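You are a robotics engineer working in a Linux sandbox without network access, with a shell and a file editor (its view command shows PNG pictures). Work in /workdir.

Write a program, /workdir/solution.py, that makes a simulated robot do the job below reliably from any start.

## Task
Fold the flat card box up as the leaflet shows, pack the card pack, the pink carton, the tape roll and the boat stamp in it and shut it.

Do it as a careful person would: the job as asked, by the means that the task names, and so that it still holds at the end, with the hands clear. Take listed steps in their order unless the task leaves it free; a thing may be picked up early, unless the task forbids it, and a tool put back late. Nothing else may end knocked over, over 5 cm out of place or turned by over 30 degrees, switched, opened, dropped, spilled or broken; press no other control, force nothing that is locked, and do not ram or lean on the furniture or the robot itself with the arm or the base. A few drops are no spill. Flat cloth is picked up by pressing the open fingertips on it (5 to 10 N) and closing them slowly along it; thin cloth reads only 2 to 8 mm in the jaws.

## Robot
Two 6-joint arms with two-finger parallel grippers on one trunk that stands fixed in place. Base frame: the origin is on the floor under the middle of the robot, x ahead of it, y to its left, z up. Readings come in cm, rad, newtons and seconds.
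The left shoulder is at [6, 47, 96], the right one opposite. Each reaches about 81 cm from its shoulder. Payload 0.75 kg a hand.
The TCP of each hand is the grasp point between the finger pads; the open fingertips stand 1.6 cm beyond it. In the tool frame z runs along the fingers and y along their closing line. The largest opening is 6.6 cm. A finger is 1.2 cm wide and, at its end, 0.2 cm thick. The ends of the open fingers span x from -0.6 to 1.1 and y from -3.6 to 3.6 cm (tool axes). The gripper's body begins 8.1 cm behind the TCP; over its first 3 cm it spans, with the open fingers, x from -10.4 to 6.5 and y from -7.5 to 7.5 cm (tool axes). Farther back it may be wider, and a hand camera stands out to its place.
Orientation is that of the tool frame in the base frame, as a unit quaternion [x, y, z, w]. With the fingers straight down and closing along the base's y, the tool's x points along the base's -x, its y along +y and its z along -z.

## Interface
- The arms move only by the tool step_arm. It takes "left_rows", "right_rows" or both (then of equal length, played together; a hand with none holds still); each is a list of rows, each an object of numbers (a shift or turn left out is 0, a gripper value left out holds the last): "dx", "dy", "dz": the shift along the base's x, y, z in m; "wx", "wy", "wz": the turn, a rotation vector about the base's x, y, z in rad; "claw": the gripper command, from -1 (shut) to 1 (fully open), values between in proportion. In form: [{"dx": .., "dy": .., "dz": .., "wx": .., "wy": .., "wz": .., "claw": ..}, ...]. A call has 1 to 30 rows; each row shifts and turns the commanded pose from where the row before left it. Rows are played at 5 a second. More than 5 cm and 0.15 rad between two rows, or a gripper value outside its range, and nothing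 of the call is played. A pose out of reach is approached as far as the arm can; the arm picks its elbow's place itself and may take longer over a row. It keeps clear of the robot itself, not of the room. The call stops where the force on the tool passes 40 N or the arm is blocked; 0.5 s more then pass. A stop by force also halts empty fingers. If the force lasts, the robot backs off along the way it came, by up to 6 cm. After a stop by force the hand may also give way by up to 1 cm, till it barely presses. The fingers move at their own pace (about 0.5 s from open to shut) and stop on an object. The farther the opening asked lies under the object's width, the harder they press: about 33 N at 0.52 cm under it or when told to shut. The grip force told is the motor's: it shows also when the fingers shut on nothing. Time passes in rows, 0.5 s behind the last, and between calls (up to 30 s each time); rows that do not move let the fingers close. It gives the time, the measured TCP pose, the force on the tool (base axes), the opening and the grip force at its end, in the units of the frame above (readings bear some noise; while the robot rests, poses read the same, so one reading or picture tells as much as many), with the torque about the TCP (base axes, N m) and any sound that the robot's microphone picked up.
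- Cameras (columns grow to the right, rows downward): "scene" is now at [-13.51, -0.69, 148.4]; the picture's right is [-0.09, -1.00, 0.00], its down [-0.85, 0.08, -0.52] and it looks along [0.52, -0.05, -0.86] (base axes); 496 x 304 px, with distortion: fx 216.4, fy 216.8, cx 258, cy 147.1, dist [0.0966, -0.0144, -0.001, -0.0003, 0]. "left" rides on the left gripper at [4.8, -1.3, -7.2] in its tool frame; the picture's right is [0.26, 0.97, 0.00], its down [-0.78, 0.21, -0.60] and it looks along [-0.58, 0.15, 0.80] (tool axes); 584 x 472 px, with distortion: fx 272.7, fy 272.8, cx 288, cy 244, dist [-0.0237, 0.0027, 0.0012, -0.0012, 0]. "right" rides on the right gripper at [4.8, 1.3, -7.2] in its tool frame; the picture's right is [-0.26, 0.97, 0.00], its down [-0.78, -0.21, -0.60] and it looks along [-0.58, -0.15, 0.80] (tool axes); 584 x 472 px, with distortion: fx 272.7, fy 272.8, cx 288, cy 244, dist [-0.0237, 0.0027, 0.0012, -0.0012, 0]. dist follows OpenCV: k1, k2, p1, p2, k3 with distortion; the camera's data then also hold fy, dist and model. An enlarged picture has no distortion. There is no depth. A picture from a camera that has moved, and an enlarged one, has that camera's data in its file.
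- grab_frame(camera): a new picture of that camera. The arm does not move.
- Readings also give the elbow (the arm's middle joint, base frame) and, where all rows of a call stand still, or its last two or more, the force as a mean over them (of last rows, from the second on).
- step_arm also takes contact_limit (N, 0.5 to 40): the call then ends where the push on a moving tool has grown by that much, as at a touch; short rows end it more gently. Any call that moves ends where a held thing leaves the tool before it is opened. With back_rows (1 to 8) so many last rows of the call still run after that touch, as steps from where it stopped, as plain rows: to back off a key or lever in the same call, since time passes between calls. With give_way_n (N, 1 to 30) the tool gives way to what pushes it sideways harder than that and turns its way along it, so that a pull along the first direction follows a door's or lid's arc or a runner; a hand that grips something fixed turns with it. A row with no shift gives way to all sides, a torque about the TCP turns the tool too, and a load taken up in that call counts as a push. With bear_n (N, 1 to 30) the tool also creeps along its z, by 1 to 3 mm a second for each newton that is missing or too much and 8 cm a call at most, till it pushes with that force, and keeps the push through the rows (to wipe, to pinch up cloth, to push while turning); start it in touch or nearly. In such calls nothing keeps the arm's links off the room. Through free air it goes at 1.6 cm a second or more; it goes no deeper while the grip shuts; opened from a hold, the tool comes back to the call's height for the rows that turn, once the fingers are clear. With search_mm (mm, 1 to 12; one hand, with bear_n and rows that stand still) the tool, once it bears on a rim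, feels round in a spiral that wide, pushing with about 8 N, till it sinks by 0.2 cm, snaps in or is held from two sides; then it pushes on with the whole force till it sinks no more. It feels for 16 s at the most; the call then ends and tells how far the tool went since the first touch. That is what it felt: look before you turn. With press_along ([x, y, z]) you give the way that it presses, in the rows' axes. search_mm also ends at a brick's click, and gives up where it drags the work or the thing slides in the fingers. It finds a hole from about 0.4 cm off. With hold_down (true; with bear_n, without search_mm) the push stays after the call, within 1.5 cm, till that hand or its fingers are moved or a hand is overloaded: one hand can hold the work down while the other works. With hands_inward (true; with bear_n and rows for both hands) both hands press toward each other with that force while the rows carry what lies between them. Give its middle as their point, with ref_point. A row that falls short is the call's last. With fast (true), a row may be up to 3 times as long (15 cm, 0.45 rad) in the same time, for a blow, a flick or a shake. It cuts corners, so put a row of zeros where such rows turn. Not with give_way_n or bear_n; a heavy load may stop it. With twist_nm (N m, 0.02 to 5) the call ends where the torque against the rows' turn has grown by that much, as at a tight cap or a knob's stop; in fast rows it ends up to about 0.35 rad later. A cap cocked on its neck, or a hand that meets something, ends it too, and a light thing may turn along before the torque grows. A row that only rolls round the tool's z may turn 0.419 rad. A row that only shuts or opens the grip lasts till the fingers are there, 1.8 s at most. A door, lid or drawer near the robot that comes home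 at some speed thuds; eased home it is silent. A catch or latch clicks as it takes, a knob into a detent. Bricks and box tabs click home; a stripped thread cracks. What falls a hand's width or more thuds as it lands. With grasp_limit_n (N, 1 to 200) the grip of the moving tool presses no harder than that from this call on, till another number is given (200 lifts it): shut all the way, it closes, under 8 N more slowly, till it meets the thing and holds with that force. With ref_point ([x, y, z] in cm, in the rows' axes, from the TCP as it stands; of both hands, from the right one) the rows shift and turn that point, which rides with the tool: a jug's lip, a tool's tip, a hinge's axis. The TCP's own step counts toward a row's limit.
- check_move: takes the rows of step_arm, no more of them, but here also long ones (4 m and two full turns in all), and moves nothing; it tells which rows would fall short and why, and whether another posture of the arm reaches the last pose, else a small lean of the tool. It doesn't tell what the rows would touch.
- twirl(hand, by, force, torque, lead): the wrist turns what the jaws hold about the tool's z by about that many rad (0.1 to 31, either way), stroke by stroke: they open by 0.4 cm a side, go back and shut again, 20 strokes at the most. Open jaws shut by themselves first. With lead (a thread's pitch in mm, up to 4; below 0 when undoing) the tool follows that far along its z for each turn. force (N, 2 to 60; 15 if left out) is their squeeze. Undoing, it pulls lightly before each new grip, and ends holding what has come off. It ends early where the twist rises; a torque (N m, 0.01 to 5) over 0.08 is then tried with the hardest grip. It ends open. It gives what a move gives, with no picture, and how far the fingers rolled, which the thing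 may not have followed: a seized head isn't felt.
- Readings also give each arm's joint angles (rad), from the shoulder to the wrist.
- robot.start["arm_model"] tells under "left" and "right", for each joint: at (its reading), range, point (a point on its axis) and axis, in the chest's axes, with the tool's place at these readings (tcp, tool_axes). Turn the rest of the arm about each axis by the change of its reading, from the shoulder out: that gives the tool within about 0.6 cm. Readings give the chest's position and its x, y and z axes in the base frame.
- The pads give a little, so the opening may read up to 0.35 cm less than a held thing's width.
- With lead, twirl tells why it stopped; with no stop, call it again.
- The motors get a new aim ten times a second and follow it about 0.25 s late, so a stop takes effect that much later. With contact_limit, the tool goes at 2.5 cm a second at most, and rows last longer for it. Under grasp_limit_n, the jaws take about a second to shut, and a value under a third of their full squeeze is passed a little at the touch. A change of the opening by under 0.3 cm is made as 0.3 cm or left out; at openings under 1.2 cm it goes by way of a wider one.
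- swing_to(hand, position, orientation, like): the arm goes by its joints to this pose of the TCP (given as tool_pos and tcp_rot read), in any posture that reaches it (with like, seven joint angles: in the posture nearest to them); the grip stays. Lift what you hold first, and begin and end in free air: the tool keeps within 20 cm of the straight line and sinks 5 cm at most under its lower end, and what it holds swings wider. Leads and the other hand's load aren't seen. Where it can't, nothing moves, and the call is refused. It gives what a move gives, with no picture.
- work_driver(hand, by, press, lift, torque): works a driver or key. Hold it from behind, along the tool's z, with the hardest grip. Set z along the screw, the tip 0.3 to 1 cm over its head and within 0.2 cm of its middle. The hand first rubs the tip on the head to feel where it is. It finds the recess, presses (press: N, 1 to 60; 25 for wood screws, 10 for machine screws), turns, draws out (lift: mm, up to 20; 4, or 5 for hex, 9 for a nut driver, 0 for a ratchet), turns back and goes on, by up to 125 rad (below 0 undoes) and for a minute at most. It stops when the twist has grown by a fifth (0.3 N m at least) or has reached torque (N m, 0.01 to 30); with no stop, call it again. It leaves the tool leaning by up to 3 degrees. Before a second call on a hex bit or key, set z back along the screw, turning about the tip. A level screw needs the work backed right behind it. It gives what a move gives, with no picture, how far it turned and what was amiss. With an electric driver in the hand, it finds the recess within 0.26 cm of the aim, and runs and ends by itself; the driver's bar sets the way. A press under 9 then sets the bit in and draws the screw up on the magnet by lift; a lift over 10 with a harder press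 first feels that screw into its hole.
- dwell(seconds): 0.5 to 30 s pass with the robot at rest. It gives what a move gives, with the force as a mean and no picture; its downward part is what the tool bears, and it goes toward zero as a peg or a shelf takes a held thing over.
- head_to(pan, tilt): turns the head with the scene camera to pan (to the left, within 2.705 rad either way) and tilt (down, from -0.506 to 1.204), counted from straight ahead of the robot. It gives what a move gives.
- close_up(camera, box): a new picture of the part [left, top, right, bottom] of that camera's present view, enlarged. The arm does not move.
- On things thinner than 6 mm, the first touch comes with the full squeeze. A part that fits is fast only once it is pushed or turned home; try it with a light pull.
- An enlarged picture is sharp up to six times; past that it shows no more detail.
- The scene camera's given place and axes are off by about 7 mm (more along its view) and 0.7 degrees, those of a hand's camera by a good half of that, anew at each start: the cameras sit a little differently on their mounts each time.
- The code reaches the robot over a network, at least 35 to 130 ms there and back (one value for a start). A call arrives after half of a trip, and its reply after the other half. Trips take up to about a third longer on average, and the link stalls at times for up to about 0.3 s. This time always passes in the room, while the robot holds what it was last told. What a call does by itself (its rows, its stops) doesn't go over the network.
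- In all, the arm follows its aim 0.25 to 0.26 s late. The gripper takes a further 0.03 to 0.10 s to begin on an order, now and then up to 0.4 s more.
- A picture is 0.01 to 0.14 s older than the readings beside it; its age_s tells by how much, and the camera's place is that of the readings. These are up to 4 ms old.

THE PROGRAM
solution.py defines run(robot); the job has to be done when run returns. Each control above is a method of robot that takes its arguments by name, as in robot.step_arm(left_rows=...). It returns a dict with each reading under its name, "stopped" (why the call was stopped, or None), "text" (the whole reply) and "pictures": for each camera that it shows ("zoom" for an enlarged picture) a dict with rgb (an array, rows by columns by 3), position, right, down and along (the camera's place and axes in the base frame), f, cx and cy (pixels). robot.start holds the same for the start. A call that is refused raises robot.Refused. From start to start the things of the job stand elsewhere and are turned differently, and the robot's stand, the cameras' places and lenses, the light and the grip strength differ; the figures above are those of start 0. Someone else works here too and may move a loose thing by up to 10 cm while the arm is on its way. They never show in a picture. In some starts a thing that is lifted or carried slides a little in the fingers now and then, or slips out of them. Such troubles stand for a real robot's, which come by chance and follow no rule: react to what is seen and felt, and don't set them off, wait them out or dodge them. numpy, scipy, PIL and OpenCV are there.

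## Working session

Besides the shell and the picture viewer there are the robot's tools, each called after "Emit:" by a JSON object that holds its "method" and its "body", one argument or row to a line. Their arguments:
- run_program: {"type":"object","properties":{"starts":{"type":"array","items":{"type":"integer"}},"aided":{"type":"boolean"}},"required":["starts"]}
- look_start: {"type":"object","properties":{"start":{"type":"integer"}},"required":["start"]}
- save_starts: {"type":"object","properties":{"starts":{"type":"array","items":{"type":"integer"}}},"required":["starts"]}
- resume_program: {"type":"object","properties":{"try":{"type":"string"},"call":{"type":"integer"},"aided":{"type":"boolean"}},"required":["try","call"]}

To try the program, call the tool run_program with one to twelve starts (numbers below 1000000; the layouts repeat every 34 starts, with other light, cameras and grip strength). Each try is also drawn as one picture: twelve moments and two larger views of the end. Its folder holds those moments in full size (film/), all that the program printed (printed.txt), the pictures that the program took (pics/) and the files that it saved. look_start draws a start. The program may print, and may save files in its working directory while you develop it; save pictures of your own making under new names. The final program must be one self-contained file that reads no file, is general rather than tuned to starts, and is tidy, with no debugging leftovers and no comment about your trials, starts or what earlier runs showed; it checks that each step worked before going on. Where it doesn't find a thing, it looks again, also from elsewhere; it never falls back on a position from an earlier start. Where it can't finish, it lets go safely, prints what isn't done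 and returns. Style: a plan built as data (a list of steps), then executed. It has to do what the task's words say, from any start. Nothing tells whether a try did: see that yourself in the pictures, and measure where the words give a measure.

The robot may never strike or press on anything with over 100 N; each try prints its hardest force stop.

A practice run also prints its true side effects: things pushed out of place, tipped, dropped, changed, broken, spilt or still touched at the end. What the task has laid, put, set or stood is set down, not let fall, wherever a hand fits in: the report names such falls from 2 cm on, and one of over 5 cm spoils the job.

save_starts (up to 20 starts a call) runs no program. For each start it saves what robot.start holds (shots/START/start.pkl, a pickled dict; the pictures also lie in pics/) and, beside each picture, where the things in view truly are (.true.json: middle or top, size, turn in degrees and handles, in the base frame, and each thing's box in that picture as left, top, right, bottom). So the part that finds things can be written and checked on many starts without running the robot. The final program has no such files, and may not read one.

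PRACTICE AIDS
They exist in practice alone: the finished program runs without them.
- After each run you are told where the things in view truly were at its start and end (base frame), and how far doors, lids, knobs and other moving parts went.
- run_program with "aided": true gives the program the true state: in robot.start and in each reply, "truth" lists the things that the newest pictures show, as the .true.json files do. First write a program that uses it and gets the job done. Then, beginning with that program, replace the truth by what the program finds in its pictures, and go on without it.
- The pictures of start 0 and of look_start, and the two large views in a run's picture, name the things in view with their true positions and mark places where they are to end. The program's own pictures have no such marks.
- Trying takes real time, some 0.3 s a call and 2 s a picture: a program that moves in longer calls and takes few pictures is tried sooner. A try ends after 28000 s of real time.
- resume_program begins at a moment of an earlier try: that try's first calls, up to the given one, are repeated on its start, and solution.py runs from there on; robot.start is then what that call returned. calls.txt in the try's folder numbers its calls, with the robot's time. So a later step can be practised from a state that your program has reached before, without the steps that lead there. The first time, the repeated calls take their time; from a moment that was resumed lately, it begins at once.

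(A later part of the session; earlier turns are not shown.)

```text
truly, at the end (base frame, cm): flat card box middle [35.1, 8.3, 74.1], turned -4.0 degrees; card pack middle [32.3, 6.4, 75.1], turned -5.0 degrees; flat card box inside top [35.1, 8.5, 74.3], turned -4.0 degrees; pink carton middle [39.4, 10.2, 75.1], turned -6.0 degrees; tape roll middle [40.5, -8.4, 74.8], turned 136.0 degrees; boat stamp middle [55.8, -13.9, 75.7], turned -37.0 degrees; flat card box lid flap middle [36.4, 29.0, 84.9], turned to 50.7 degrees (shut 90.0, open 0.0); flat card box left lid wing middle [28.0, 23.5, 81.4], turned to 94.7 degrees (shut 90.0, open 0.0); flat card box lid middle [36.1, 23.7, 79.9], turned to -0.5 degrees (shut 90.0, open 0.0); flat card box right lid wing middle [44.0, 22.6, 81.4], turned to 97.6 degrees (shut 90.0, open 0.0); flat card box back wall middle [35.7, 16.7, 75.3], turned to 33.5 degrees (shut 90.0, open 0.0); flat card box left back ear middle [29.3, 15.0, 76.3], turned to 90.3 degrees (shut 90.0, open 0.0); flat card box right back ear middle [41.7, 14.2, 76.3], turned to 90.2 degrees (shut 90.0, open 0.0); flat card box left side middle [26.5, 8.8, 76.3], turned to 89.4 degrees (shut 90.0, open 0.0); striped hand towel middle [29.0, 66.1, 75.7], its own corners [[32.5, 55.5, 74.3], [21.1, 64.1, 74.1], [29.4, 71.5, 79.1], [36.8, 68.2, 74.1]], 36% lying open; flat card box right side middle [43.8, 7.8, 76.3], turned to 89.8 degrees (shut 90.0, open 0.0)
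truly, parts that move: flat card box left side turns from 90 (shut) to 0 (open) degrees: 0 at the start, -0.1 to 159.2 on the way, 89.4 at the end; flat card box front wall turns from 90 (shut) to 0 (open) degrees: -0 at the start, -2 to 90.9 on the way, 89.4 at the end; flat card box left front ear turns from 90 (shut) to 0 (open) degrees: -0 at the start, -73.3 to 172 on the way, 89.5 at the end; flat card box wall top turns from 90 (shut) to 0 (open) degrees: -0 at the start, -1.2 to 98.7 on the way, 83.5 at the end; flat card box back wall turns from 90 (shut) to 0 (open) degrees: -0 at the start, -0.5 to 57.9 on the way, 33.5 at the end; flat card box left back ear turns from 90 (shut) to 0 (open) degrees: 0 at the start, -64.9 to 172 on the way, 90.3 at the end; flat card box inner wall turns from 90 (shut) to 0 (open) degrees: 0 at the start, -1.4 to 108.6 on the way, 95.5 at the end; flat card box right side turns from 90 (shut) to 0 (open) degrees: 0 at the start, 0 to 161.7 on the way, 89.8 at the end
Letting go: dev drop.
Letting go: the box has moved.
Letting go: the tape roll isn't in the jaws.
Letting go: the box has moved.
Letting go: the box has moved.
Letting go: the box has moved.
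Letting go: every try to pack the tape roll has failed.
Not done: pack the tape roll; pack the boat stamp; set the goods clear of the lid; shut the lid; press the lid home

start 162: the program ran to its end; ended at 2242 s after 1167 calls; force stops 1, the hardest at 40 N; side effects: order stamp was dropped, not set down; boat stamp was let fall 5 cm into its place; picture: runs/089_start162/film.png
truly, at the start (base frame, cm): flat card box middle [36.9, 11.5, 74.1], turned -33.0 degrees; card pack middle [57.5, -1.4, 75.7], turned -46.0 degrees; flat card box inside top [37.0, 11.6, 74.3], turned -33.0 degrees; pink carton middle [63.3, -8.2, 75.7], turned -57.0 degrees; tape roll middle [49.9, -7.1, 75.7], turned 130.0 degrees; boat stamp middle [55.4, -13.6, 75.7], turned -40.0 degrees; flat card box back wall middle [41.6, 18.9, 74.1], turned to -0.0 degrees (shut 90.0, open 0.0); flat card box right side middle [46.0, 5.6, 74.1], turned to 0.0 degrees (shut 90.0, open 0.0); flat card box front wall middle [32.1, 4.0, 74.1], turned to -0.0 degrees (shut 90.0, open 0.0); flat card box right back ear middle [50.7, 13.0, 74.1], turned to 0.0 degrees (shut 90.0, open 0.0); flat card box left side middle [27.8, 17.3, 74.1], turned to 0.0 degrees (shut 90.0, open 0.0); flat card box left back ear middle [32.5, 24.7, 74.1], turned to 0.0 degrees (shut 90.0, open 0.0); flat card box wall top middle [30.8, 2.0, 74.1], turned to -0.0 degrees (shut 90.0, open 0.0); flat card box lid middle [46.1, 25.9, 74.1], turned to -0.0 degrees (shut 90.0, open 0.0); flat card box right front ear middle [41.1, -2.0, 74.1], turned to -0.0 degrees (shut 90.0, open 0.0); flat card box left front ear middle [22.9, 9.7, 74.1], turned to -0.0 degrees (shut 90.0, open 0.0)
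truly, at the end (base frame, cm): flat card box middle [33.9, 2.8, 74.1], turned -12.0 degrees; card pack middle [30.3, 2.7, 75.1], turned -12.0 degrees; flat card box inside top [34.0, 2.9, 74.3], turned -12.0 degrees; pink carton middle [38.4, 5.6, 75.1], turned -13.0 degrees; tape roll middle [37.7, 0.2, 75.1], turned 124.0 degrees; boat stamp middle [32.9, -6.7, 75.4], turned 175.0 degrees; flat card box lid flap middle [39.0, 25.9, 78.4], turned to 60.5 degrees (shut 90.0, open 0.0); flat card box left lid wing middle [29.7, 21.1, 77.3], turned to 95.8 degrees (shut 90.0, open 0.0); flat card box lid middle [37.6, 19.4, 75.7], turned to 2.2 degrees (shut 90.0, open 0.0); flat card box right lid wing middle [45.4, 17.6, 77.3], turned to 96.2 degrees (shut 90.0, open 0.0); flat card box left back ear middle [29.2, 10.2, 76.3], turned to 91.3 degrees (shut 90.0, open 0.0); flat card box back wall middle [35.8, 11.4, 74.4], turned to 7.4 degrees (shut 90.0, open 0.0); flat card box wall top middle [32.6, -3.4, 78.5], turned to 82.7 degrees (shut 90.0, open 0.0); striped hand towel middle [29.0, 66.1, 75.7], its own corners [[32.5, 55.5, 74.3], [21.1, 64.1, 74.1], [29.4, 71.5, 79.1], [36.8, 68.2, 74.1]], 36% lying open; flat card box front wall middle [32.5, -3.8, 76.3], turned to 89.4 degrees (shut 90.0, open 0.0); flat card box inner wall middle [32.7, -3.1, 76.4], turned to 96.3 degrees (shut 90.0, open 0.0)
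truly, parts that move: flat card box back wall turns from 90 (shut) to 0 (open) degrees: -0 at the start, -0.6 to 57 on the way, 7.4 at the end; flat card box right side turns from 90 (shut) to 0 (open) degrees: 0 at the start, 0 to 161.8 on the way, 88.7 at the end; flat card box front wall turns from 90 (shut) to 0 (open) degrees: -0 at the start, -2.8 to 90.7 on the way, 89.4 at the end; flat card box right back ear turns from 90 (shut) to 0 (open) degrees: 0 at the start, -78.9 to 172 on the way, 90.1 at the end; flat card box left side turns from 90 (shut) to 0 (open) degrees: 0 at the start, -0.1 to 159.8 on the way, 88.7 at the end; flat card box left back ear turns from 90 (shut) to 0 (open) degrees: 0 at the start, -77.3 to 172.1 on the way, 91.3 at the end; flat card box wall top turns from 90 (shut) to 0 (open) degrees: -0 at the start, -1.2 to 98.5 on the way, 82.7 at the end; flat card box lid turns from 90 (shut) to 0 (open) degrees: -0 at the start, -4.3 to 19.2 on the way, 2.2 at the end
Letting go: dev drop.
Letting go: the boat stamp isn't in the jaws.
Letting go: the box is not to be made out.
Letting go: the box is not to be made out.
Not done: pack the boat stamp; set the goods clear of the lid; shut the lid; press the lid home; put the board back

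start 163: the program ran to its end; ended at 2357 s after 1132 calls; force stops 1, the hardest at 40 N; side effects: order stamp on the floor; order stamp was dropped, not set down; picture: runs/089_start163/film.png
truly, at the start (base frame, cm): flat card box middle [34.4, 14.5, 74.1], turned -21.0 degrees; card pack middle [58.3, -4.7, 75.7], turned -44.0 degrees; flat card box inside top [34.5, 14.6, 74.3], turned -21.0 degrees; pink carton middle [64.4, -11.4, 75.7], turned -55.0 degrees; tape roll middle [50.9, -10.7, 75.7], turned 132.0 degrees; boat stamp middle [56.6, -17.0, 75.7], turned -38.0 degrees; flat card box back wall middle [37.5, 22.7, 74.1], turned to -0.0 degrees (shut 90.0, open 0.0); flat card box right back ear middle [47.6, 18.8, 74.1], turned to 0.0 degrees (shut 90.0, open 0.0); flat card box right side middle [44.5, 10.6, 74.1], turned to 0.0 degrees (shut 90.0, open 0.0); flat card box lid middle [40.5, 30.5, 74.1], turned to -0.0 degrees (shut 90.0, open 0.0); flat card box left back ear middle [27.4, 26.5, 74.1], turned to 0.0 degrees (shut 90.0, open 0.0); flat card box left side middle [24.3, 18.3, 74.1], turned to 0.0 degrees (shut 90.0, open 0.0); flat card box front wall middle [31.3, 6.2, 74.1], turned to -0.0 degrees (shut 90.0, open 0.0); flat card box right lid wing middle [49.7, 27.3, 74.1], turned to 0.0 degrees (shut 90.0, open 0.0); flat card box wall top middle [30.4, 3.9, 74.1], turned to -0.0 degrees (shut 90.0, open 0.0); flat card box right front ear middle [41.3, 2.2, 74.1], turned to -0.0 degrees (shut 90.0, open 0.0)
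truly, at the end (base frame, cm): flat card box middle [35.0, 2.1, 74.1], turned -7.0 degrees; card pack middle [31.8, 1.4, 75.1], turned -6.0 degrees; flat card box inside top [35.1, 2.3, 74.3], turned -7.0 degrees; pink carton middle [39.4, 5.3, 75.1], turned -9.0 degrees; tape roll middle [38.8, -0.7, 75.1], turned 115.0 degrees; flat card box lid flap middle [37.6, 22.7, 84.5], turned to 60.9 degrees (shut 90.0, open 0.0); flat card box left lid wing middle [29.0, 18.0, 81.1], turned to 96.5 degrees (shut 90.0, open 0.0); flat card box lid middle [37.0, 17.6, 79.6], turned to -0.2 degrees (shut 90.0, open 0.0); flat card box right lid wing middle [44.9, 16.0, 81.1], turned to 96.3 degrees (shut 90.0, open 0.0); flat card box left back ear middle [29.7, 9.2, 76.3], turned to 90.0 degrees (shut 90.0, open 0.0); flat card box back wall middle [36.1, 10.5, 75.3], turned to 31.6 degrees (shut 90.0, open 0.0); flat card box wall top middle [34.2, -4.2, 78.5], turned to 86.5 degrees (shut 90.0, open 0.0); striped hand towel middle [29.0, 66.1, 75.7], its own corners [[32.5, 55.5, 74.3], [21.1, 64.1, 74.1], [29.4, 71.5, 79.1], [36.8, 68.2, 74.1]], 36% lying open; flat card box front wall middle [34.2, -4.5, 76.3], turned to 89.3 degrees (shut 90.0, open 0.0); flat card box inner wall middle [34.3, -3.8, 76.4], turned to 92.5 degrees (shut 90.0, open 0.0); card box leaflet middle [63.5, 42.1, 87.3], turned -45.0 degrees
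truly, parts that move: flat card box back wall turns from 90 (shut) to 0 (open) degrees: -0 at the start, -0.5 to 58 on the way, 31.6 at the end; flat card box right back ear turns from 90 (shut) to 0 (open) degrees: 0 at the start, -78.8 to 172 on the way, 90.7 at the end; flat card box right side turns from 90 (shut) to 0 (open) degrees: 0 at the start, 0 to 161.8 on the way, 89.9 at the end; flat card box lid turns from 90 (shut) to 0 (open) degrees: -0 at the start, -6.2 to 10.9 on the way, -0.2 at the end; flat card box left back ear turns from 90 (shut) to 0 (open) degrees: 0 at the start, -77.9 to 172.1 on the way, 90 at the end; flat card box left side turns from 90 (shut) to 0 (open) degrees: 0 at the start, -0.1 to 160.1 on the way, 90.1 at the end; flat card box front wall turns from 90 (shut) to 0 (open) degrees: -0 at the start, -3.5 to 90.8 on the way, 89.3 at the end; flat card box right lid wing turns from 90 (shut) to 0 (open) degrees: 0 at the start, 0 to 172 on the way, 96.3 at the end
Letting go: dev drop.
Letting go: the boat stamp isn't where it should be.
Letting go: there is no room to take the boat stamp.
Letting go: the boat stamp isn't where it should be.
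Letting go: there is no room to take the boat stamp.
Letting go: there is no room to take the boat stamp.
Letting go: every try to pack the boat stamp has failed.
Not done: pack the boat stamp; set the goods clear of the lid; shut the lid; press the lid home

start 164: the program ran to its end; ended at 2058 s after 1097 calls; force stops 0; side effects: none; picture: runs/089_start164/film.png
truly, at the start (base frame, cm): flat card box middle [37.9, 11.6, 74.1], turned -42.0 degrees; card pack middle [58.1, -2.1, 75.7], turned -50.0 degrees; flat card box inside top [38.0, 11.7, 74.3], turned -42.0 degrees; pink carton middle [63.4, -9.3, 75.7], turned -61.0 degrees; tape roll middle [50.1, -7.4, 75.7], turned 126.0 degrees; boat stamp middle [55.2, -14.2, 75.7], turned -44.0 degrees; flat card box left side middle [29.8, 18.8, 74.1], turned to 0.0 degrees (shut 90.0, open 0.0); flat card box left front ear middle [23.8, 12.1, 74.1], turned to -0.0 degrees (shut 90.0, open 0.0); flat card box left back ear middle [35.7, 25.3, 74.1], turned to 0.0 degrees (shut 90.0, open 0.0); flat card box front wall middle [32.0, 5.0, 74.1], turned to -0.0 degrees (shut 90.0, open 0.0); flat card box wall top middle [30.3, 3.2, 74.1], turned to -0.0 degrees (shut 90.0, open 0.0); flat card box back wall middle [43.7, 18.2, 74.1], turned to -0.0 degrees (shut 90.0, open 0.0); flat card box inner wall middle [28.7, 1.3, 74.1], turned to 0.0 degrees (shut 90.0, open 0.0); flat card box right front ear middle [39.9, -2.3, 74.1], turned to -0.0 degrees (shut 90.0, open 0.0); flat card box right side middle [45.9, 4.4, 74.1], turned to 0.0 degrees (shut 90.0, open 0.0); flat card box left lid wing middle [42.1, 31.1, 74.1], turned to 0.0 degrees (shut 90.0, open 0.0)
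truly, at the end (base frame, cm): flat card box middle [35.0, 1.5, 74.1], turned -11.0 degrees; flat card box inside top [35.0, 1.7, 74.3], turned -11.0 degrees; flat card box wall top middle [33.8, -4.7, 78.5], turned to 84.4 degrees (shut 90.0, open 0.0); flat card box front wall middle [33.7, -5.1, 76.3], turned to 89.3 degrees (shut 90.0, open 0.0); striped hand towel middle [29.0, 66.1, 75.7], its own corners [[32.5, 55.5, 74.3], [21.1, 64.1, 74.1], [29.4, 71.5, 79.1], [36.8, 68.2, 74.1]], 36% lying open; flat card box inner wall middle [33.9, -4.4, 76.4], turned to 94.6 degrees (shut 90.0, open 0.0); flat card box left front ear middle [28.0, -3.6, 76.3], turned to 89.5 degrees (shut 90.0, open 0.0); flat card box lid flap middle [34.0, -3.9, 76.1], turned to 83.8 degrees (shut 90.0, open 0.0); flat card box back wall middle [36.2, 8.2, 76.3], turned to 87.3 degrees (shut 90.0, open 0.0); card box leaflet middle [63.7, 43.6, 87.3], turned -45.0 degrees; flat card box left lid wing middle [27.1, 3.5, 76.5], turned to 95.3 degrees (shut 90.0, open 0.0); flat card box left side middle [26.5, 3.1, 76.3], turned to 89.7 degrees (shut 90.0, open 0.0); flat card box lid middle [35.1, 2.2, 78.1], turned to 95.7 degrees (shut 90.0, open 0.0); flat card box right side middle [43.5, -0.1, 76.3], turned to 89.9 degrees (shut 90.0, open 0.0); flat card box right lid wing middle [43.0, 0.5, 76.5], turned to 95.0 degrees (shut 90.0, open 0.0); goods board middle [55.7, -8.1, 74.4], turned -55.0 degrees
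truly, parts that move: flat card box left side turns from 90 (shut) to 0 (open) degrees: 0 at the start, 0 to 161.5 on the way, 89.7 at the end; flat card box left front ear turns from 90 (shut) to 0 (open) degrees: -0 at the start, -78.9 to 172.1 on the way, 89.5 at the end; flat card box left back ear turns from 90 (shut) to 0 (open) degrees: 0 at the start, -78.9 to 172 on the way, 89.4 at the end; flat card box front wall turns from 90 (shut) to 0 (open) degrees: -0 at the start, -4.2 to 90.9 on the way, 89.3 at the end; flat card box wall top turns from 90 (shut) to 0 (open) degrees: -0 at the start, -1.5 to 98.5 on the way, 84.4 at the end; flat card box back wall turns from 90 (shut) to 0 (open) degrees: -0 at the start, -0.1 to 90.6 on the way, 87.3 at the end; flat card box inner wall turns from 90 (shut) to 0 (open) degrees: 0 at the start, -1.5 to 110 on the way, 94.6 at the end; flat card box right front ear turns from 90 (shut) to 0 (open) degrees: -0 at the start, -78.9 to 172 on the way, 89.5 at the end
Letting go: dev drop.
The box is folded, packed and shut.

start 165: the program ran to its end; ended at 2505 s after 1301 calls; force stops 0; side effects: none; picture: runs/089_start165/film.png
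truly, at the start (base frame, cm): flat card box middle [37.4, 10.3, 74.1], turned -44.0 degrees; card pack middle [59.7, -3.5, 75.7], turned -53.0 degrees; flat card box inside top [37.5, 10.4, 74.3], turned -44.0 degrees; pink carton middle [64.6, -11.1, 75.7], turned -64.0 degrees; tape roll middle [51.5, -8.2, 75.7], turned 123.0 degrees; boat stamp middle [56.1, -15.4, 75.7], turned -47.0 degrees; flat card box left side middle [29.6, 17.7, 74.1], turned to 0.0 degrees (shut 90.0, open 0.0); flat card box front wall middle [31.3, 3.9, 74.1], turned to -0.0 degrees (shut 90.0, open 0.0); flat card box wall top middle [29.6, 2.1, 74.1], turned to -0.0 degrees (shut 90.0, open 0.0); flat card box left front ear middle [23.4, 11.2, 74.1], turned to -0.0 degrees (shut 90.0, open 0.0); flat card box back wall middle [43.5, 16.6, 74.1], turned to -0.0 degrees (shut 90.0, open 0.0); flat card box inner wall middle [27.9, 0.3, 74.1], turned to 0.0 degrees (shut 90.0, open 0.0); flat card box left back ear middle [35.7, 24.0, 74.1], turned to 0.0 degrees (shut 90.0, open 0.0); flat card box right side middle [45.2, 2.8, 74.1], turned to 0.0 degrees (shut 90.0, open 0.0); flat card box right front ear middle [38.9, -3.7, 74.1], turned to -0.0 degrees (shut 90.0, open 0.0); flat card box right back ear middle [51.3, 9.1, 74.1], turned to 0.0 degrees (shut 90.0, open 0.0)
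truly, at the end (base frame, cm): flat card box middle [34.4, 1.4, 74.1], turned -10.0 degrees; flat card box inside top [34.4, 1.6, 74.3], turned -10.0 degrees; flat card box wall top middle [33.3, -4.8, 78.5], turned to 83.5 degrees (shut 90.0, open 0.0); flat card box front wall middle [33.2, -5.2, 76.3], turned to 89.3 degrees (shut 90.0, open 0.0); flat card box inner wall middle [33.4, -4.5, 76.4], turned to 95.5 degrees (shut 90.0, open 0.0); striped hand towel middle [29.0, 66.1, 75.7], its own corners [[32.5, 55.5, 74.3], [21.1, 64.1, 74.1], [29.4, 71.5, 79.1], [36.8, 68.2, 74.1]], 36% lying open; flat card box left front ear middle [27.4, -3.8, 76.3], turned to 89.5 degrees (shut 90.0, open 0.0); flat card box back wall middle [35.6, 8.1, 76.3], turned to 87.4 degrees (shut 90.0, open 0.0); flat card box lid flap middle [33.4, -4.0, 76.1], turned to 83.9 degrees (shut 90.0, open 0.0); flat card box left lid wing middle [26.6, 3.3, 76.5], turned to 95.6 degrees (shut 90.0, open 0.0); flat card box left side middle [25.9, 2.9, 76.3], turned to 89.7 degrees (shut 90.0, open 0.0); flat card box lid middle [34.5, 2.1, 78.1], turned to 95.6 degrees (shut 90.0, open 0.0); card box leaflet middle [66.1, 43.9, 87.3], turned -44.0 degrees; flat card box right side middle [42.9, -0.1, 76.3], turned to 89.7 degrees (shut 90.0, open 0.0); flat card box right lid wing middle [42.4, 0.5, 76.5], turned to 96.1 degrees (shut 90.0, open 0.0); goods board middle [57.0, -9.8, 74.4], turned -76.0 degrees
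truly, parts that move: flat card box left side turns from 90 (shut) to 0 (open) degrees: 0 at the start, -0.1 to 161.7 on the way, 89.7 at the end; flat card box front wall turns from 90 (shut) to 0 (open) degrees: -0 at the start, -1.5 to 90.9 on the way, 89.3 at the end; flat card box wall top turns from 90 (shut) to 0 (open) degrees: -0 at the start, -1.3 to 98.6 on the way, 83.5 at the end; flat card box left front ear turns from 90 (shut) to 0 (open) degrees: -0 at the start, -78.9 to 172.1 on the way, 89.5 at the end; flat card box back wall turns from 90 (shut) to 0 (open) degrees: -0 at the start, -0 to 90.6 on the way, 87.4 at the end; flat card box inner wall turns from 90 (shut) to 0 (open) degrees: 0 at the start, -1.4 to 109.3 on the way, 95.5 at the end; flat card box left back ear turns from 90 (shut) to 0 (open) degrees: 0 at the start, -78.8 to 172 on the way, 89.7 at the end; flat card box right side turns from 90 (shut) to 0 (open) degrees: 0 at the start, 0 to 161.7 on the way, 89.7 at the end
Letting go: dev drop.
Letting go: every try to put the board back has failed.
Not done: put the board back

start 166: the program ran to its end; ended at 2606 s after 1361 calls; force stops 0; side effects: none; picture: runs/089_start166/film.png
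truly, at the start (base frame, cm): flat card box middle [27.9, 27.4, 74.1], turned -41.0 degrees; card pack middle [52.9, 6.5, 75.7], turned -70.0 degrees; flat card box inside top [28.0, 27.6, 74.3], turned -41.0 degrees; pink carton middle [55.3, -2.2, 75.7], turned -81.0 degrees; tape roll middle [43.6, 4.4, 75.7], turned 106.0 degrees; boat stamp middle [45.9, -3.8, 75.7], turned -64.0 degrees; flat card box right front ear middle [30.0, 13.5, 74.1], turned to -0.0 degrees (shut 90.0, open 0.0); flat card box right back ear middle [41.7, 26.9, 74.1], turned to 0.0 degrees (shut 90.0, open 0.0); goods board middle [49.0, 1.7, 74.4], turned -74.0 degrees; flat card box right lid wing middle [46.7, 34.1, 74.1], turned to 0.0 degrees (shut 90.0, open 0.0); flat card box back wall middle [33.7, 34.1, 74.1], turned to -0.0 degrees (shut 90.0, open 0.0); flat card box inner wall middle [18.8, 17.1, 74.1], turned to 0.0 degrees (shut 90.0, open 0.0); flat card box lid middle [39.1, 40.3, 74.1], turned to -0.0 degrees (shut 90.0, open 0.0); flat card box right side middle [36.0, 20.3, 74.1], turned to 0.0 degrees (shut 90.0, open 0.0); flat card box wall top middle [20.4, 18.9, 74.1], turned to -0.0 degrees (shut 90.0, open 0.0); flat card box front wall middle [22.0, 20.8, 74.1], turned to -0.0 degrees (shut 90.0, open 0.0)
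truly, at the end (base frame, cm): flat card box middle [41.9, 21.3, 74.1], turned -11.0 degrees; flat card box inside top [42.0, 21.5, 74.3], turned -11.0 degrees; flat card box left back ear middle [37.1, 28.8, 76.3], turned to 89.3 degrees (shut 90.0, open 0.0); flat card box left lid wing middle [34.2, 23.4, 76.6], turned to 97.6 degrees (shut 90.0, open 0.0); flat card box left side middle [33.4, 23.0, 76.3], turned to 89.7 degrees (shut 90.0, open 0.0); flat card box back wall middle [43.3, 27.9, 76.3], turned to 87.3 degrees (shut 90.0, open 0.0); flat card box lid middle [42.1, 22.0, 78.2], turned to 95.4 degrees (shut 90.0, open 0.0); flat card box left front ear middle [34.9, 16.3, 76.3], turned to 89.5 degrees (shut 90.0, open 0.0); flat card box wall top middle [40.7, 15.1, 78.5], turned to 81.7 degrees (shut 90.0, open 0.0); flat card box lid flap middle [40.9, 15.9, 76.1], turned to 84.1 degrees (shut 90.0, open 0.0); flat card box inner wall middle [40.8, 15.5, 76.4], turned to 97.3 degrees (shut 90.0, open 0.0); flat card box front wall middle [40.6, 14.8, 76.3], turned to 89.4 degrees (shut 90.0, open 0.0); flat card box right lid wing middle [49.9, 20.2, 76.6], turned to 95.8 degrees (shut 90.0, open 0.0); flat card box right side middle [50.4, 19.6, 76.3], turned to 89.7 degrees (shut 90.0, open 0.0); card box leaflet middle [58.3, 58.3, 87.3], turned -40.0 degrees
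truly, parts that move: flat card box right front ear turns from 90 (shut) to 0 (open) degrees: -0 at the start, -71.5 to 172 on the way, 89.5 at the end; flat card box right back ear turns from 90 (shut) to 0 (open) degrees: 0 at the start, -78.8 to 172 on the way, 89.5 at the end; flat card box right lid wing turns from 90 (shut) to 0 (open) degrees: 0 at the start, 0 to 172 on the way, 95.8 at the end; flat card box back wall turns from 90 (shut) to 0 (open) degrees: -0 at the start, -0.4 to 90.7 on the way, 87.3 at the end; flat card box inner wall turns from 90 (shut) to 0 (open) degrees: 0 at the start, -0.3 to 109.4 on the way, 97.3 at the end; flat card box lid turns from 90 (shut) to 0 (open) degrees: -0 at the start, -6.2 to 95.4 on the way, 95.4 at the end; flat card box right side turns from 90 (shut) to 0 (open) degrees: 0 at the start, 0 to 161 on the way, 89.7 at the end; flat card box wall top turns from 90 (shut) to 0 (open) degrees: -0 at the start, -0.3 to 98.3 on the way, 81.7 at the end
Letting go: dev drop.
The box is folded, packed and shut.

start 167: the program ran to its end; ended at 2280 s after 1090 calls; force stops 0; side effects: pink carton was let fall 3 cm into its place; picture: runs/089_start167/film.png
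truly, at the start (base frame, cm): flat card box middle [36.8, 10.1, 74.1], turned -29.0 degrees; card pack middle [57.0, -4.0, 75.7], turned -42.0 degrees; flat card box inside top [36.8, 10.3, 74.3], turned -29.0 degrees; pink carton middle [63.2, -10.5, 75.7], turned -53.0 degrees; tape roll middle [49.8, -10.2, 75.7], turned 134.0 degrees; boat stamp middle [55.7, -16.4, 75.7], turned -36.0 degrees; goods board middle [55.8, -10.0, 74.4], turned -46.0 degrees; flat card box right front ear middle [41.7, -3.0, 74.1], turned to -0.0 degrees (shut 90.0, open 0.0); flat card box left side middle [27.3, 15.4, 74.1], turned to 0.0 degrees (shut 90.0, open 0.0); flat card box inner wall middle [30.0, -1.9, 74.1], turned to 0.0 degrees (shut 90.0, open 0.0); flat card box left front ear middle [22.9, 7.6, 74.1], turned to -0.0 degrees (shut 90.0, open 0.0); flat card box wall top middle [31.2, 0.3, 74.1], turned to -0.0 degrees (shut 90.0, open 0.0); flat card box left back ear middle [31.7, 23.1, 74.1], turned to 0.0 degrees (shut 90.0, open 0.0); flat card box front wall middle [32.4, 2.4, 74.1], turned to -0.0 degrees (shut 90.0, open 0.0); flat card box back wall middle [41.1, 17.8, 74.1], turned to -0.0 degrees (shut 90.0, open 0.0); flat card box right side middle [46.2, 4.8, 74.1], turned to 0.0 degrees (shut 90.0, open 0.0)
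truly, at the end (base frame, cm): flat card box middle [34.6, 1.8, 74.1], turned -8.0 degrees; card pack middle [31.4, 1.7, 75.1], turned -8.0 degrees; flat card box inside top [34.6, 1.9, 74.3], turned -8.0 degrees; pink carton middle [44.9, -3.7, 74.8], turned -9.0 degrees; tape roll middle [49.0, -11.2, 75.7], turned 139.0 degrees; boat stamp middle [55.4, -16.7, 75.7], turned -31.0 degrees; flat card box lid flap middle [37.6, 23.0, 83.5], turned to 60.5 degrees (shut 90.0, open 0.0); flat card box left lid wing middle [28.8, 18.2, 80.5], turned to 96.3 degrees (shut 90.0, open 0.0); flat card box lid middle [36.8, 17.6, 78.9], turned to -0.4 degrees (shut 90.0, open 0.0); flat card box right lid wing middle [44.7, 15.9, 80.5], turned to 96.2 degrees (shut 90.0, open 0.0); flat card box left back ear middle [29.3, 8.9, 76.3], turned to 90.7 degrees (shut 90.0, open 0.0); flat card box back wall middle [35.8, 10.2, 75.2], turned to 27.5 degrees (shut 90.0, open 0.0); flat card box wall top middle [33.7, -4.5, 78.5], turned to 84.0 degrees (shut 90.0, open 0.0); flat card box front wall middle [33.6, -4.9, 76.3], turned to 89.3 degrees (shut 90.0, open 0.0); striped hand towel middle [29.0, 66.1, 75.7], its own corners [[32.5, 55.5, 74.3], [21.1, 64.1, 74.1], [29.4, 71.5, 79.1], [36.8, 68.2, 74.1]], 36% lying open; flat card box inner wall middle [33.7, -4.2, 76.4], turned to 95.0 degrees (shut 90.0, open 0.0)
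truly, parts that move: flat card box right front ear turns from 90 (shut) to 0 (open) degrees: -0 at the start, -78.9 to 172 on the way, 89.5 at the end; flat card box left side turns from 90 (shut) to 0 (open) degrees: 0 at the start, 0 to 161.5 on the way, 89.5 at the end; flat card box inner wall turns from 90 (shut) to 0 (open) degrees: 0 at the start, -1.5 to 108.7 on the way, 95 at the end; flat card box left front ear turns from 90 (shut) to 0 (open) degrees: -0 at the start, -78.9 to 172 on the way, 89.5 at the end; flat card box wall top turns from 90 (shut) to 0 (open) degrees: -0 at the start, -1.3 to 98.7 on the way, 84 at the end; flat card box left back ear turns from 90 (shut) to 0 (open) degrees: 0 at the start, -78.8 to 172 on the way, 90.7 at the end; flat card box front wall turns from 90 (shut) to 0 (open) degrees: -0 at the start, -2.3 to 90.8 on the way, 89.3 at the end; flat card box back wall turns from 90 (shut) to 0 (open) degrees: -0 at the start, -0.2 to 54.4 on the way, 27.5 at the end
Letting go: dev drop.
Letting go: the pink carton isn't in the jaws.
Letting go: the pink carton isn't in the jaws.
Letting go: the pink carton isn't in the jaws.
Letting go: the pink carton isn't in the jaws.
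Letting go: the pink carton isn't in the jaws.
Letting go: every try to pack the pink carton has failed.
Not done: pack the pink carton; pack the tape roll; pack the boat stamp; set the goods clear of the lid; shut the lid; press the lid home

start 168: the program ran to its end; ended at 2219 s after 1110 calls; force stops 1, the hardest at 40 N; side effects: none; picture: runs/089_start168/film.png
truly, at the start (base frame, cm): flat card box middle [34.3, 14.6, 74.1], turned -32.0 degrees; card pack middle [56.9, -3.7, 75.7], turned -35.0 degrees; flat card box inside top [34.4, 14.8, 74.3], turned -32.0 degrees; pink carton middle [63.9, -9.3, 75.7], turned -46.0 degrees; tape roll middle [50.5, -10.8, 75.7], turned 141.0 degrees; boat stamp middle [57.2, -16.1, 75.7], turned -29.0 degrees; flat card box front wall middle [29.7, 7.1, 74.1], turned to -0.0 degrees (shut 90.0, open 0.0); flat card box left side middle [25.1, 20.3, 74.1], turned to 0.0 degrees (shut 90.0, open 0.0); flat card box back wall middle [39.0, 22.1, 74.1], turned to -0.0 degrees (shut 90.0, open 0.0); flat card box wall top middle [28.4, 5.0, 74.1], turned to -0.0 degrees (shut 90.0, open 0.0); flat card box right side middle [43.6, 9.0, 74.1], turned to 0.0 degrees (shut 90.0, open 0.0); flat card box inner wall middle [27.1, 2.9, 74.1], turned to 0.0 degrees (shut 90.0, open 0.0); flat card box left back ear middle [29.7, 27.7, 74.1], turned to 0.0 degrees (shut 90.0, open 0.0); flat card box right front ear middle [38.8, 1.3, 74.1], turned to -0.0 degrees (shut 90.0, open 0.0); flat card box right back ear middle [48.1, 16.4, 74.1], turned to 0.0 degrees (shut 90.0, open 0.0); flat card box lid middle [43.3, 29.2, 74.1], turned to -0.0 degrees (shut 90.0, open 0.0)
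truly, at the end (base frame, cm): flat card box middle [34.7, 2.2, 74.1], turned -16.0 degrees; flat card box inside top [34.7, 2.4, 74.3], turned -16.0 degrees; flat card box wall top middle [32.9, -3.9, 78.5], turned to 86.1 degrees (shut 90.0, open 0.0); flat card box back wall middle [36.6, 8.7, 76.3], turned to 87.3 degrees (shut 90.0, open 0.0); striped hand towel middle [29.0, 66.1, 75.7], its own corners [[32.5, 55.5, 74.3], [21.1, 64.1, 74.1], [29.4, 71.5, 79.1], [36.8, 68.2, 74.1]], 36% lying open; flat card box front wall middle [32.8, -4.2, 76.3], turned to 89.3 degrees (shut 90.0, open 0.0); flat card box inner wall middle [33.0, -3.5, 76.4], turned to 92.9 degrees (shut 90.0, open 0.0); card box leaflet middle [63.3, 42.0, 87.3], turned -49.0 degrees; flat card box lid flap middle [33.1, -3.1, 76.1], turned to 83.9 degrees (shut 90.0, open 0.0); flat card box left front ear middle [27.2, -2.2, 76.3], turned to 89.5 degrees (shut 90.0, open 0.0); flat card box left lid wing middle [27.1, 5.0, 76.5], turned to 94.7 degrees (shut 90.0, open 0.0); flat card box left side middle [26.4, 4.7, 76.3], turned to 89.9 degrees (shut 90.0, open 0.0); flat card box lid middle [34.9, 2.9, 78.1], turned to 95.7 degrees (shut 90.0, open 0.0); flat card box right side middle [43.0, -0.2, 76.3], turned to 90.0 degrees (shut 90.0, open 0.0); flat card box right lid wing middle [42.5, 0.4, 76.5], turned to 94.6 degrees (shut 90.0, open 0.0); goods board middle [56.1, -9.8, 74.4], turned -34.0 degrees
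truly, parts that move: flat card box front wall turns from 90 (shut) to 0 (open) degrees: -0 at the start, -3 to 90.8 on the way, 89.3 at the end; flat card box left side turns from 90 (shut) to 0 (open) degrees: 0 at the start, 0 to 160.3 on the way, 89.9 at the end; flat card box back wall turns from 90 (shut) to 0 (open) degrees: -0 at the start, -0.2 to 90.6 on the way, 87.3 at the end; flat card box wall top turns from 90 (shut) to 0 (open) degrees: -0 at the start, -1.1 to 98.5 on the way, 86.1 at the end; flat card box right side turns from 90 (shut) to 0 (open) degrees: 0 at the start, 0 to 161.7 on the way, 90 at the end; flat card box inner wall turns from 90 (shut) to 0 (open) degrees: 0 at the start, -1.3 to 109.3 on the way, 92.9 at the end; flat card box left back ear turns from 90 (shut) to 0 (open) degrees: 0 at the start, -78.3 to 172 on the way, 89.3 at the end; flat card box right front ear turns from 90 (shut) to 0 (open) degrees: -0 at the start, -78.8 to 172 on the way, 89.5 at the end
Letting go: dev drop.
The box is folded, packed and shut.

start 169: the program ran to its end; ended at 2407 s after 1231 calls; force stops 1, the hardest at 40 N; side effects: none; picture: runs/089_start169/film.png
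truly, at the start (base frame, cm): flat card box middle [35.2, 11.8, 74.1], turned -28.0 degrees; card pack middle [57.8, -4.3, 75.7], turned -39.0 degrees; flat card box inside top [35.3, 11.9, 74.3], turned -28.0 degrees; pink carton middle [64.4, -10.5, 75.7], turned -50.0 degrees; tape roll middle [50.9, -10.9, 75.7], turned 137.0 degrees; boat stamp middle [57.1, -16.7, 75.7], turned -33.0 degrees; flat card box front wall middle [31.0, 4.0, 74.1], turned to -0.0 degrees (shut 90.0, open 0.0); flat card box left side middle [25.6, 16.9, 74.1], turned to 0.0 degrees (shut 90.0, open 0.0); flat card box wall top middle [29.8, 1.8, 74.1], turned to -0.0 degrees (shut 90.0, open 0.0); flat card box back wall middle [39.3, 19.6, 74.1], turned to -0.0 degrees (shut 90.0, open 0.0); flat card box left front ear middle [21.4, 8.9, 74.1], turned to -0.0 degrees (shut 90.0, open 0.0); flat card box inner wall middle [28.7, -0.3, 74.1], turned to 0.0 degrees (shut 90.0, open 0.0); flat card box right side middle [44.7, 6.7, 74.1], turned to 0.0 degrees (shut 90.0, open 0.0); flat card box left back ear middle [29.8, 24.6, 74.1], turned to 0.0 degrees (shut 90.0, open 0.0); flat card box right front ear middle [40.4, -1.3, 74.1], turned to -0.0 degrees (shut 90.0, open 0.0); flat card box right back ear middle [48.8, 14.4, 74.1], turned to 0.0 degrees (shut 90.0, open 0.0)
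truly, at the end (base frame, cm): flat card box middle [34.6, 1.9, 74.1], turned -12.0 degrees; flat card box inside top [34.6, 2.1, 74.3], turned -12.0 degrees; flat card box wall top middle [33.3, -4.3, 78.5], turned to 84.8 degrees (shut 90.0, open 0.0); flat card box front wall middle [33.2, -4.6, 76.3], turned to 89.3 degrees (shut 90.0, open 0.0); striped hand towel middle [29.0, 66.1, 75.7], its own corners [[32.5, 55.5, 74.3], [21.1, 64.1, 74.1], [29.4, 71.5, 79.1], [36.8, 68.2, 74.1]], 36% lying open; flat card box back wall middle [36.0, 8.6, 76.3], turned to 87.3 degrees (shut 90.0, open 0.0); flat card box inner wall middle [33.4, -3.9, 76.4], turned to 94.2 degrees (shut 90.0, open 0.0); flat card box left front ear middle [27.5, -3.0, 76.3], turned to 89.5 degrees (shut 90.0, open 0.0); flat card box lid flap middle [33.5, -3.5, 76.1], turned to 84.1 degrees (shut 90.0, open 0.0); card box leaflet middle [62.9, 42.2, 87.3], turned -58.0 degrees; flat card box left lid wing middle [26.8, 4.1, 76.5], turned to 94.3 degrees (shut 90.0, open 0.0); flat card box left side middle [26.1, 3.7, 76.3], turned to 89.7 degrees (shut 90.0, open 0.0); flat card box lid middle [34.8, 2.6, 78.2], turned to 95.4 degrees (shut 90.0, open 0.0); flat card box right side middle [43.1, 0.1, 76.3], turned to 89.7 degrees (shut 90.0, open 0.0); flat card box right lid wing middle [42.6, 0.8, 76.5], turned to 94.7 degrees (shut 90.0, open 0.0); goods board middle [56.8, -10.3, 74.4], turned -46.0 degrees
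truly, parts that move: flat card box front wall turns from 90 (shut) to 0 (open) degrees: -0 at the start, -2.4 to 90.8 on the way, 89.3 at the end; flat card box left side turns from 90 (shut) to 0 (open) degrees: 0 at the start, 0 to 159.1 on the way, 89.7 at the end; flat card box wall top turns from 90 (shut) to 0 (open) degrees: -0 at the start, -1 to 98.6 on the way, 84.8 at the end; flat card box back wall turns from 90 (shut) to 0 (open) degrees: -0 at the start, -0.2 to 90.7 on the way, 87.3 at the end; flat card box left front ear turns from 90 (shut) to 0 (open) degrees: -0 at the start, -76.3 to 172 on the way, 89.5 at the end; flat card box inner wall turns from 90 (shut) to 0 (open) degrees: 0 at the start, -1.2 to 109.6 on the way, 94.2 at the end; flat card box right side turns from 90 (shut) to 0 (open) degrees: 0 at the start, 0 to 161.8 on the way, 89.7 at the end; flat card box left back ear turns from 90 (shut) to 0 (open) degrees: 0 at the start, -76.2 to 172 on the way, 89.5 at the end
Letting go: dev drop.
Letting go: the box has moved.
The box is folded, packed and shut.

start 170: the program ran to its end; ended at 2139 s after 1062 calls; force stops 0; side effects: boat stamp was let fall 5 cm into its place; picture: runs/089_start170/film.png
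truly, at the start (base frame, cm): flat card box middle [35.0, 12.6, 74.1], turned -33.0 degrees; card pack middle [58.3, -3.3, 75.7], turned -46.0 degrees; flat card box inside top [35.1, 12.7, 74.3], turned -33.0 degrees; pink carton middle [64.1, -10.2, 75.7], turned -57.0 degrees; tape roll middle [50.7, -9.1, 75.7], turned 130.0 degrees; boat stamp middle [56.2, -15.6, 75.7], turned -40.0 degrees; flat card box back wall middle [39.7, 20.0, 74.1], turned to -0.0 degrees (shut 90.0, open 0.0); flat card box left back ear middle [30.6, 25.8, 74.1], turned to 0.0 degrees (shut 90.0, open 0.0); flat card box lid middle [44.2, 27.0, 74.1], turned to -0.0 degrees (shut 90.0, open 0.0); flat card box right back ear middle [48.8, 14.1, 74.1], turned to 0.0 degrees (shut 90.0, open 0.0); flat card box left side middle [25.9, 18.4, 74.1], turned to 0.0 degrees (shut 90.0, open 0.0); flat card box right front ear middle [39.2, -0.9, 74.1], turned to -0.0 degrees (shut 90.0, open 0.0); flat card box right side middle [44.1, 6.7, 74.1], turned to 0.0 degrees (shut 90.0, open 0.0); flat card box left lid wing middle [36.1, 32.5, 74.1], turned to 0.0 degrees (shut 90.0, open 0.0); flat card box inner wall middle [27.6, 1.0, 74.1], turned to 0.0 degrees (shut 90.0, open 0.0); flat card box right lid wing middle [52.6, 22.0, 74.1], turned to 0.0 degrees (shut 90.0, open 0.0)
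truly, at the end (base frame, cm): flat card box middle [34.9, 0.2, 74.1], turned -10.0 degrees; card pack middle [31.5, 0.0, 75.1], turned -11.0 degrees; flat card box inside top [34.9, 0.4, 74.3], turned -10.0 degrees; pink carton middle [38.8, 3.2, 75.1], turned -11.0 degrees; tape roll middle [38.5, -2.6, 75.1], turned 114.0 degrees; boat stamp middle [34.9, -8.3, 74.8], turned -9.0 degrees; flat card box lid flap middle [39.1, 23.7, 77.5], turned to 60.7 degrees (shut 90.0, open 0.0); flat card box left lid wing middle [30.0, 18.6, 76.9], turned to 95.7 degrees (shut 90.0, open 0.0); flat card box lid middle [37.9, 17.0, 75.3], turned to -0.9 degrees (shut 90.0, open 0.0); flat card box right lid wing middle [45.9, 15.7, 76.9], turned to 95.5 degrees (shut 90.0, open 0.0); flat card box wall top middle [33.7, -6.0, 78.5], turned to 82.4 degrees (shut 90.0, open 0.0); flat card box front wall middle [33.7, -6.3, 76.3], turned to 89.4 degrees (shut 90.0, open 0.0); flat card box inner wall middle [33.8, -5.6, 76.4], turned to 96.5 degrees (shut 90.0, open 0.0); flat card box left back ear middle [29.8, 7.5, 76.3], turned to 91.6 degrees (shut 90.0, open 0.0); striped hand towel middle [29.0, 66.1, 75.7], its own corners [[32.5, 55.5, 74.3], [21.1, 64.1, 74.1], [29.4, 71.5, 79.1], [36.8, 68.2, 74.1]], 36% lying open; flat card box back wall middle [36.4, 8.9, 74.4], turned to 6.9 degrees (shut 90.0, open 0.0)
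truly, parts that move: flat card box back wall turns from 90 (shut) to 0 (open) degrees: -0 at the start, -0.1 to 60.5 on the way, 6.9 at the end; flat card box left back ear turns from 90 (shut) to 0 (open) degrees: 0 at the start, -78.9 to 172 on the way, 91.6 at the end; flat card box lid turns from 90 (shut) to 0 (open) degrees: -0 at the start, -8.3 to 12 on the way, -0.9 at the end; flat card box right back ear turns from 90 (shut) to 0 (open) degrees: 0 at the start, -78.9 to 172 on the way, 90.4 at the end; flat card box left side turns from 90 (shut) to 0 (open) degrees: 0 at the start, 0 to 161.6 on the way, 88.7 at the end; flat card box right front ear turns from 90 (shut) to 0 (open) degrees: -0 at the start, -78.9 to 172 on the way, 89.5 at the end; flat card box right side turns from 90 (shut) to 0 (open) degrees: 0 at the start, 0 to 161.7 on the way, 89.3 at the end; flat card box left lid wing turns from 90 (shut) to 0 (open) degrees: 0 at the start, -0.7 to 172 on the way, 95.7 at the end
Letting go: dev drop.
Letting go: the boat stamp isn't in the jaws.
Letting go: the box is not to be made out.
Letting go: the box is not to be made out.
Not done: pack the boat stamp; set the goods clear of the lid; shut the lid; press the lid home; put the board back
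```

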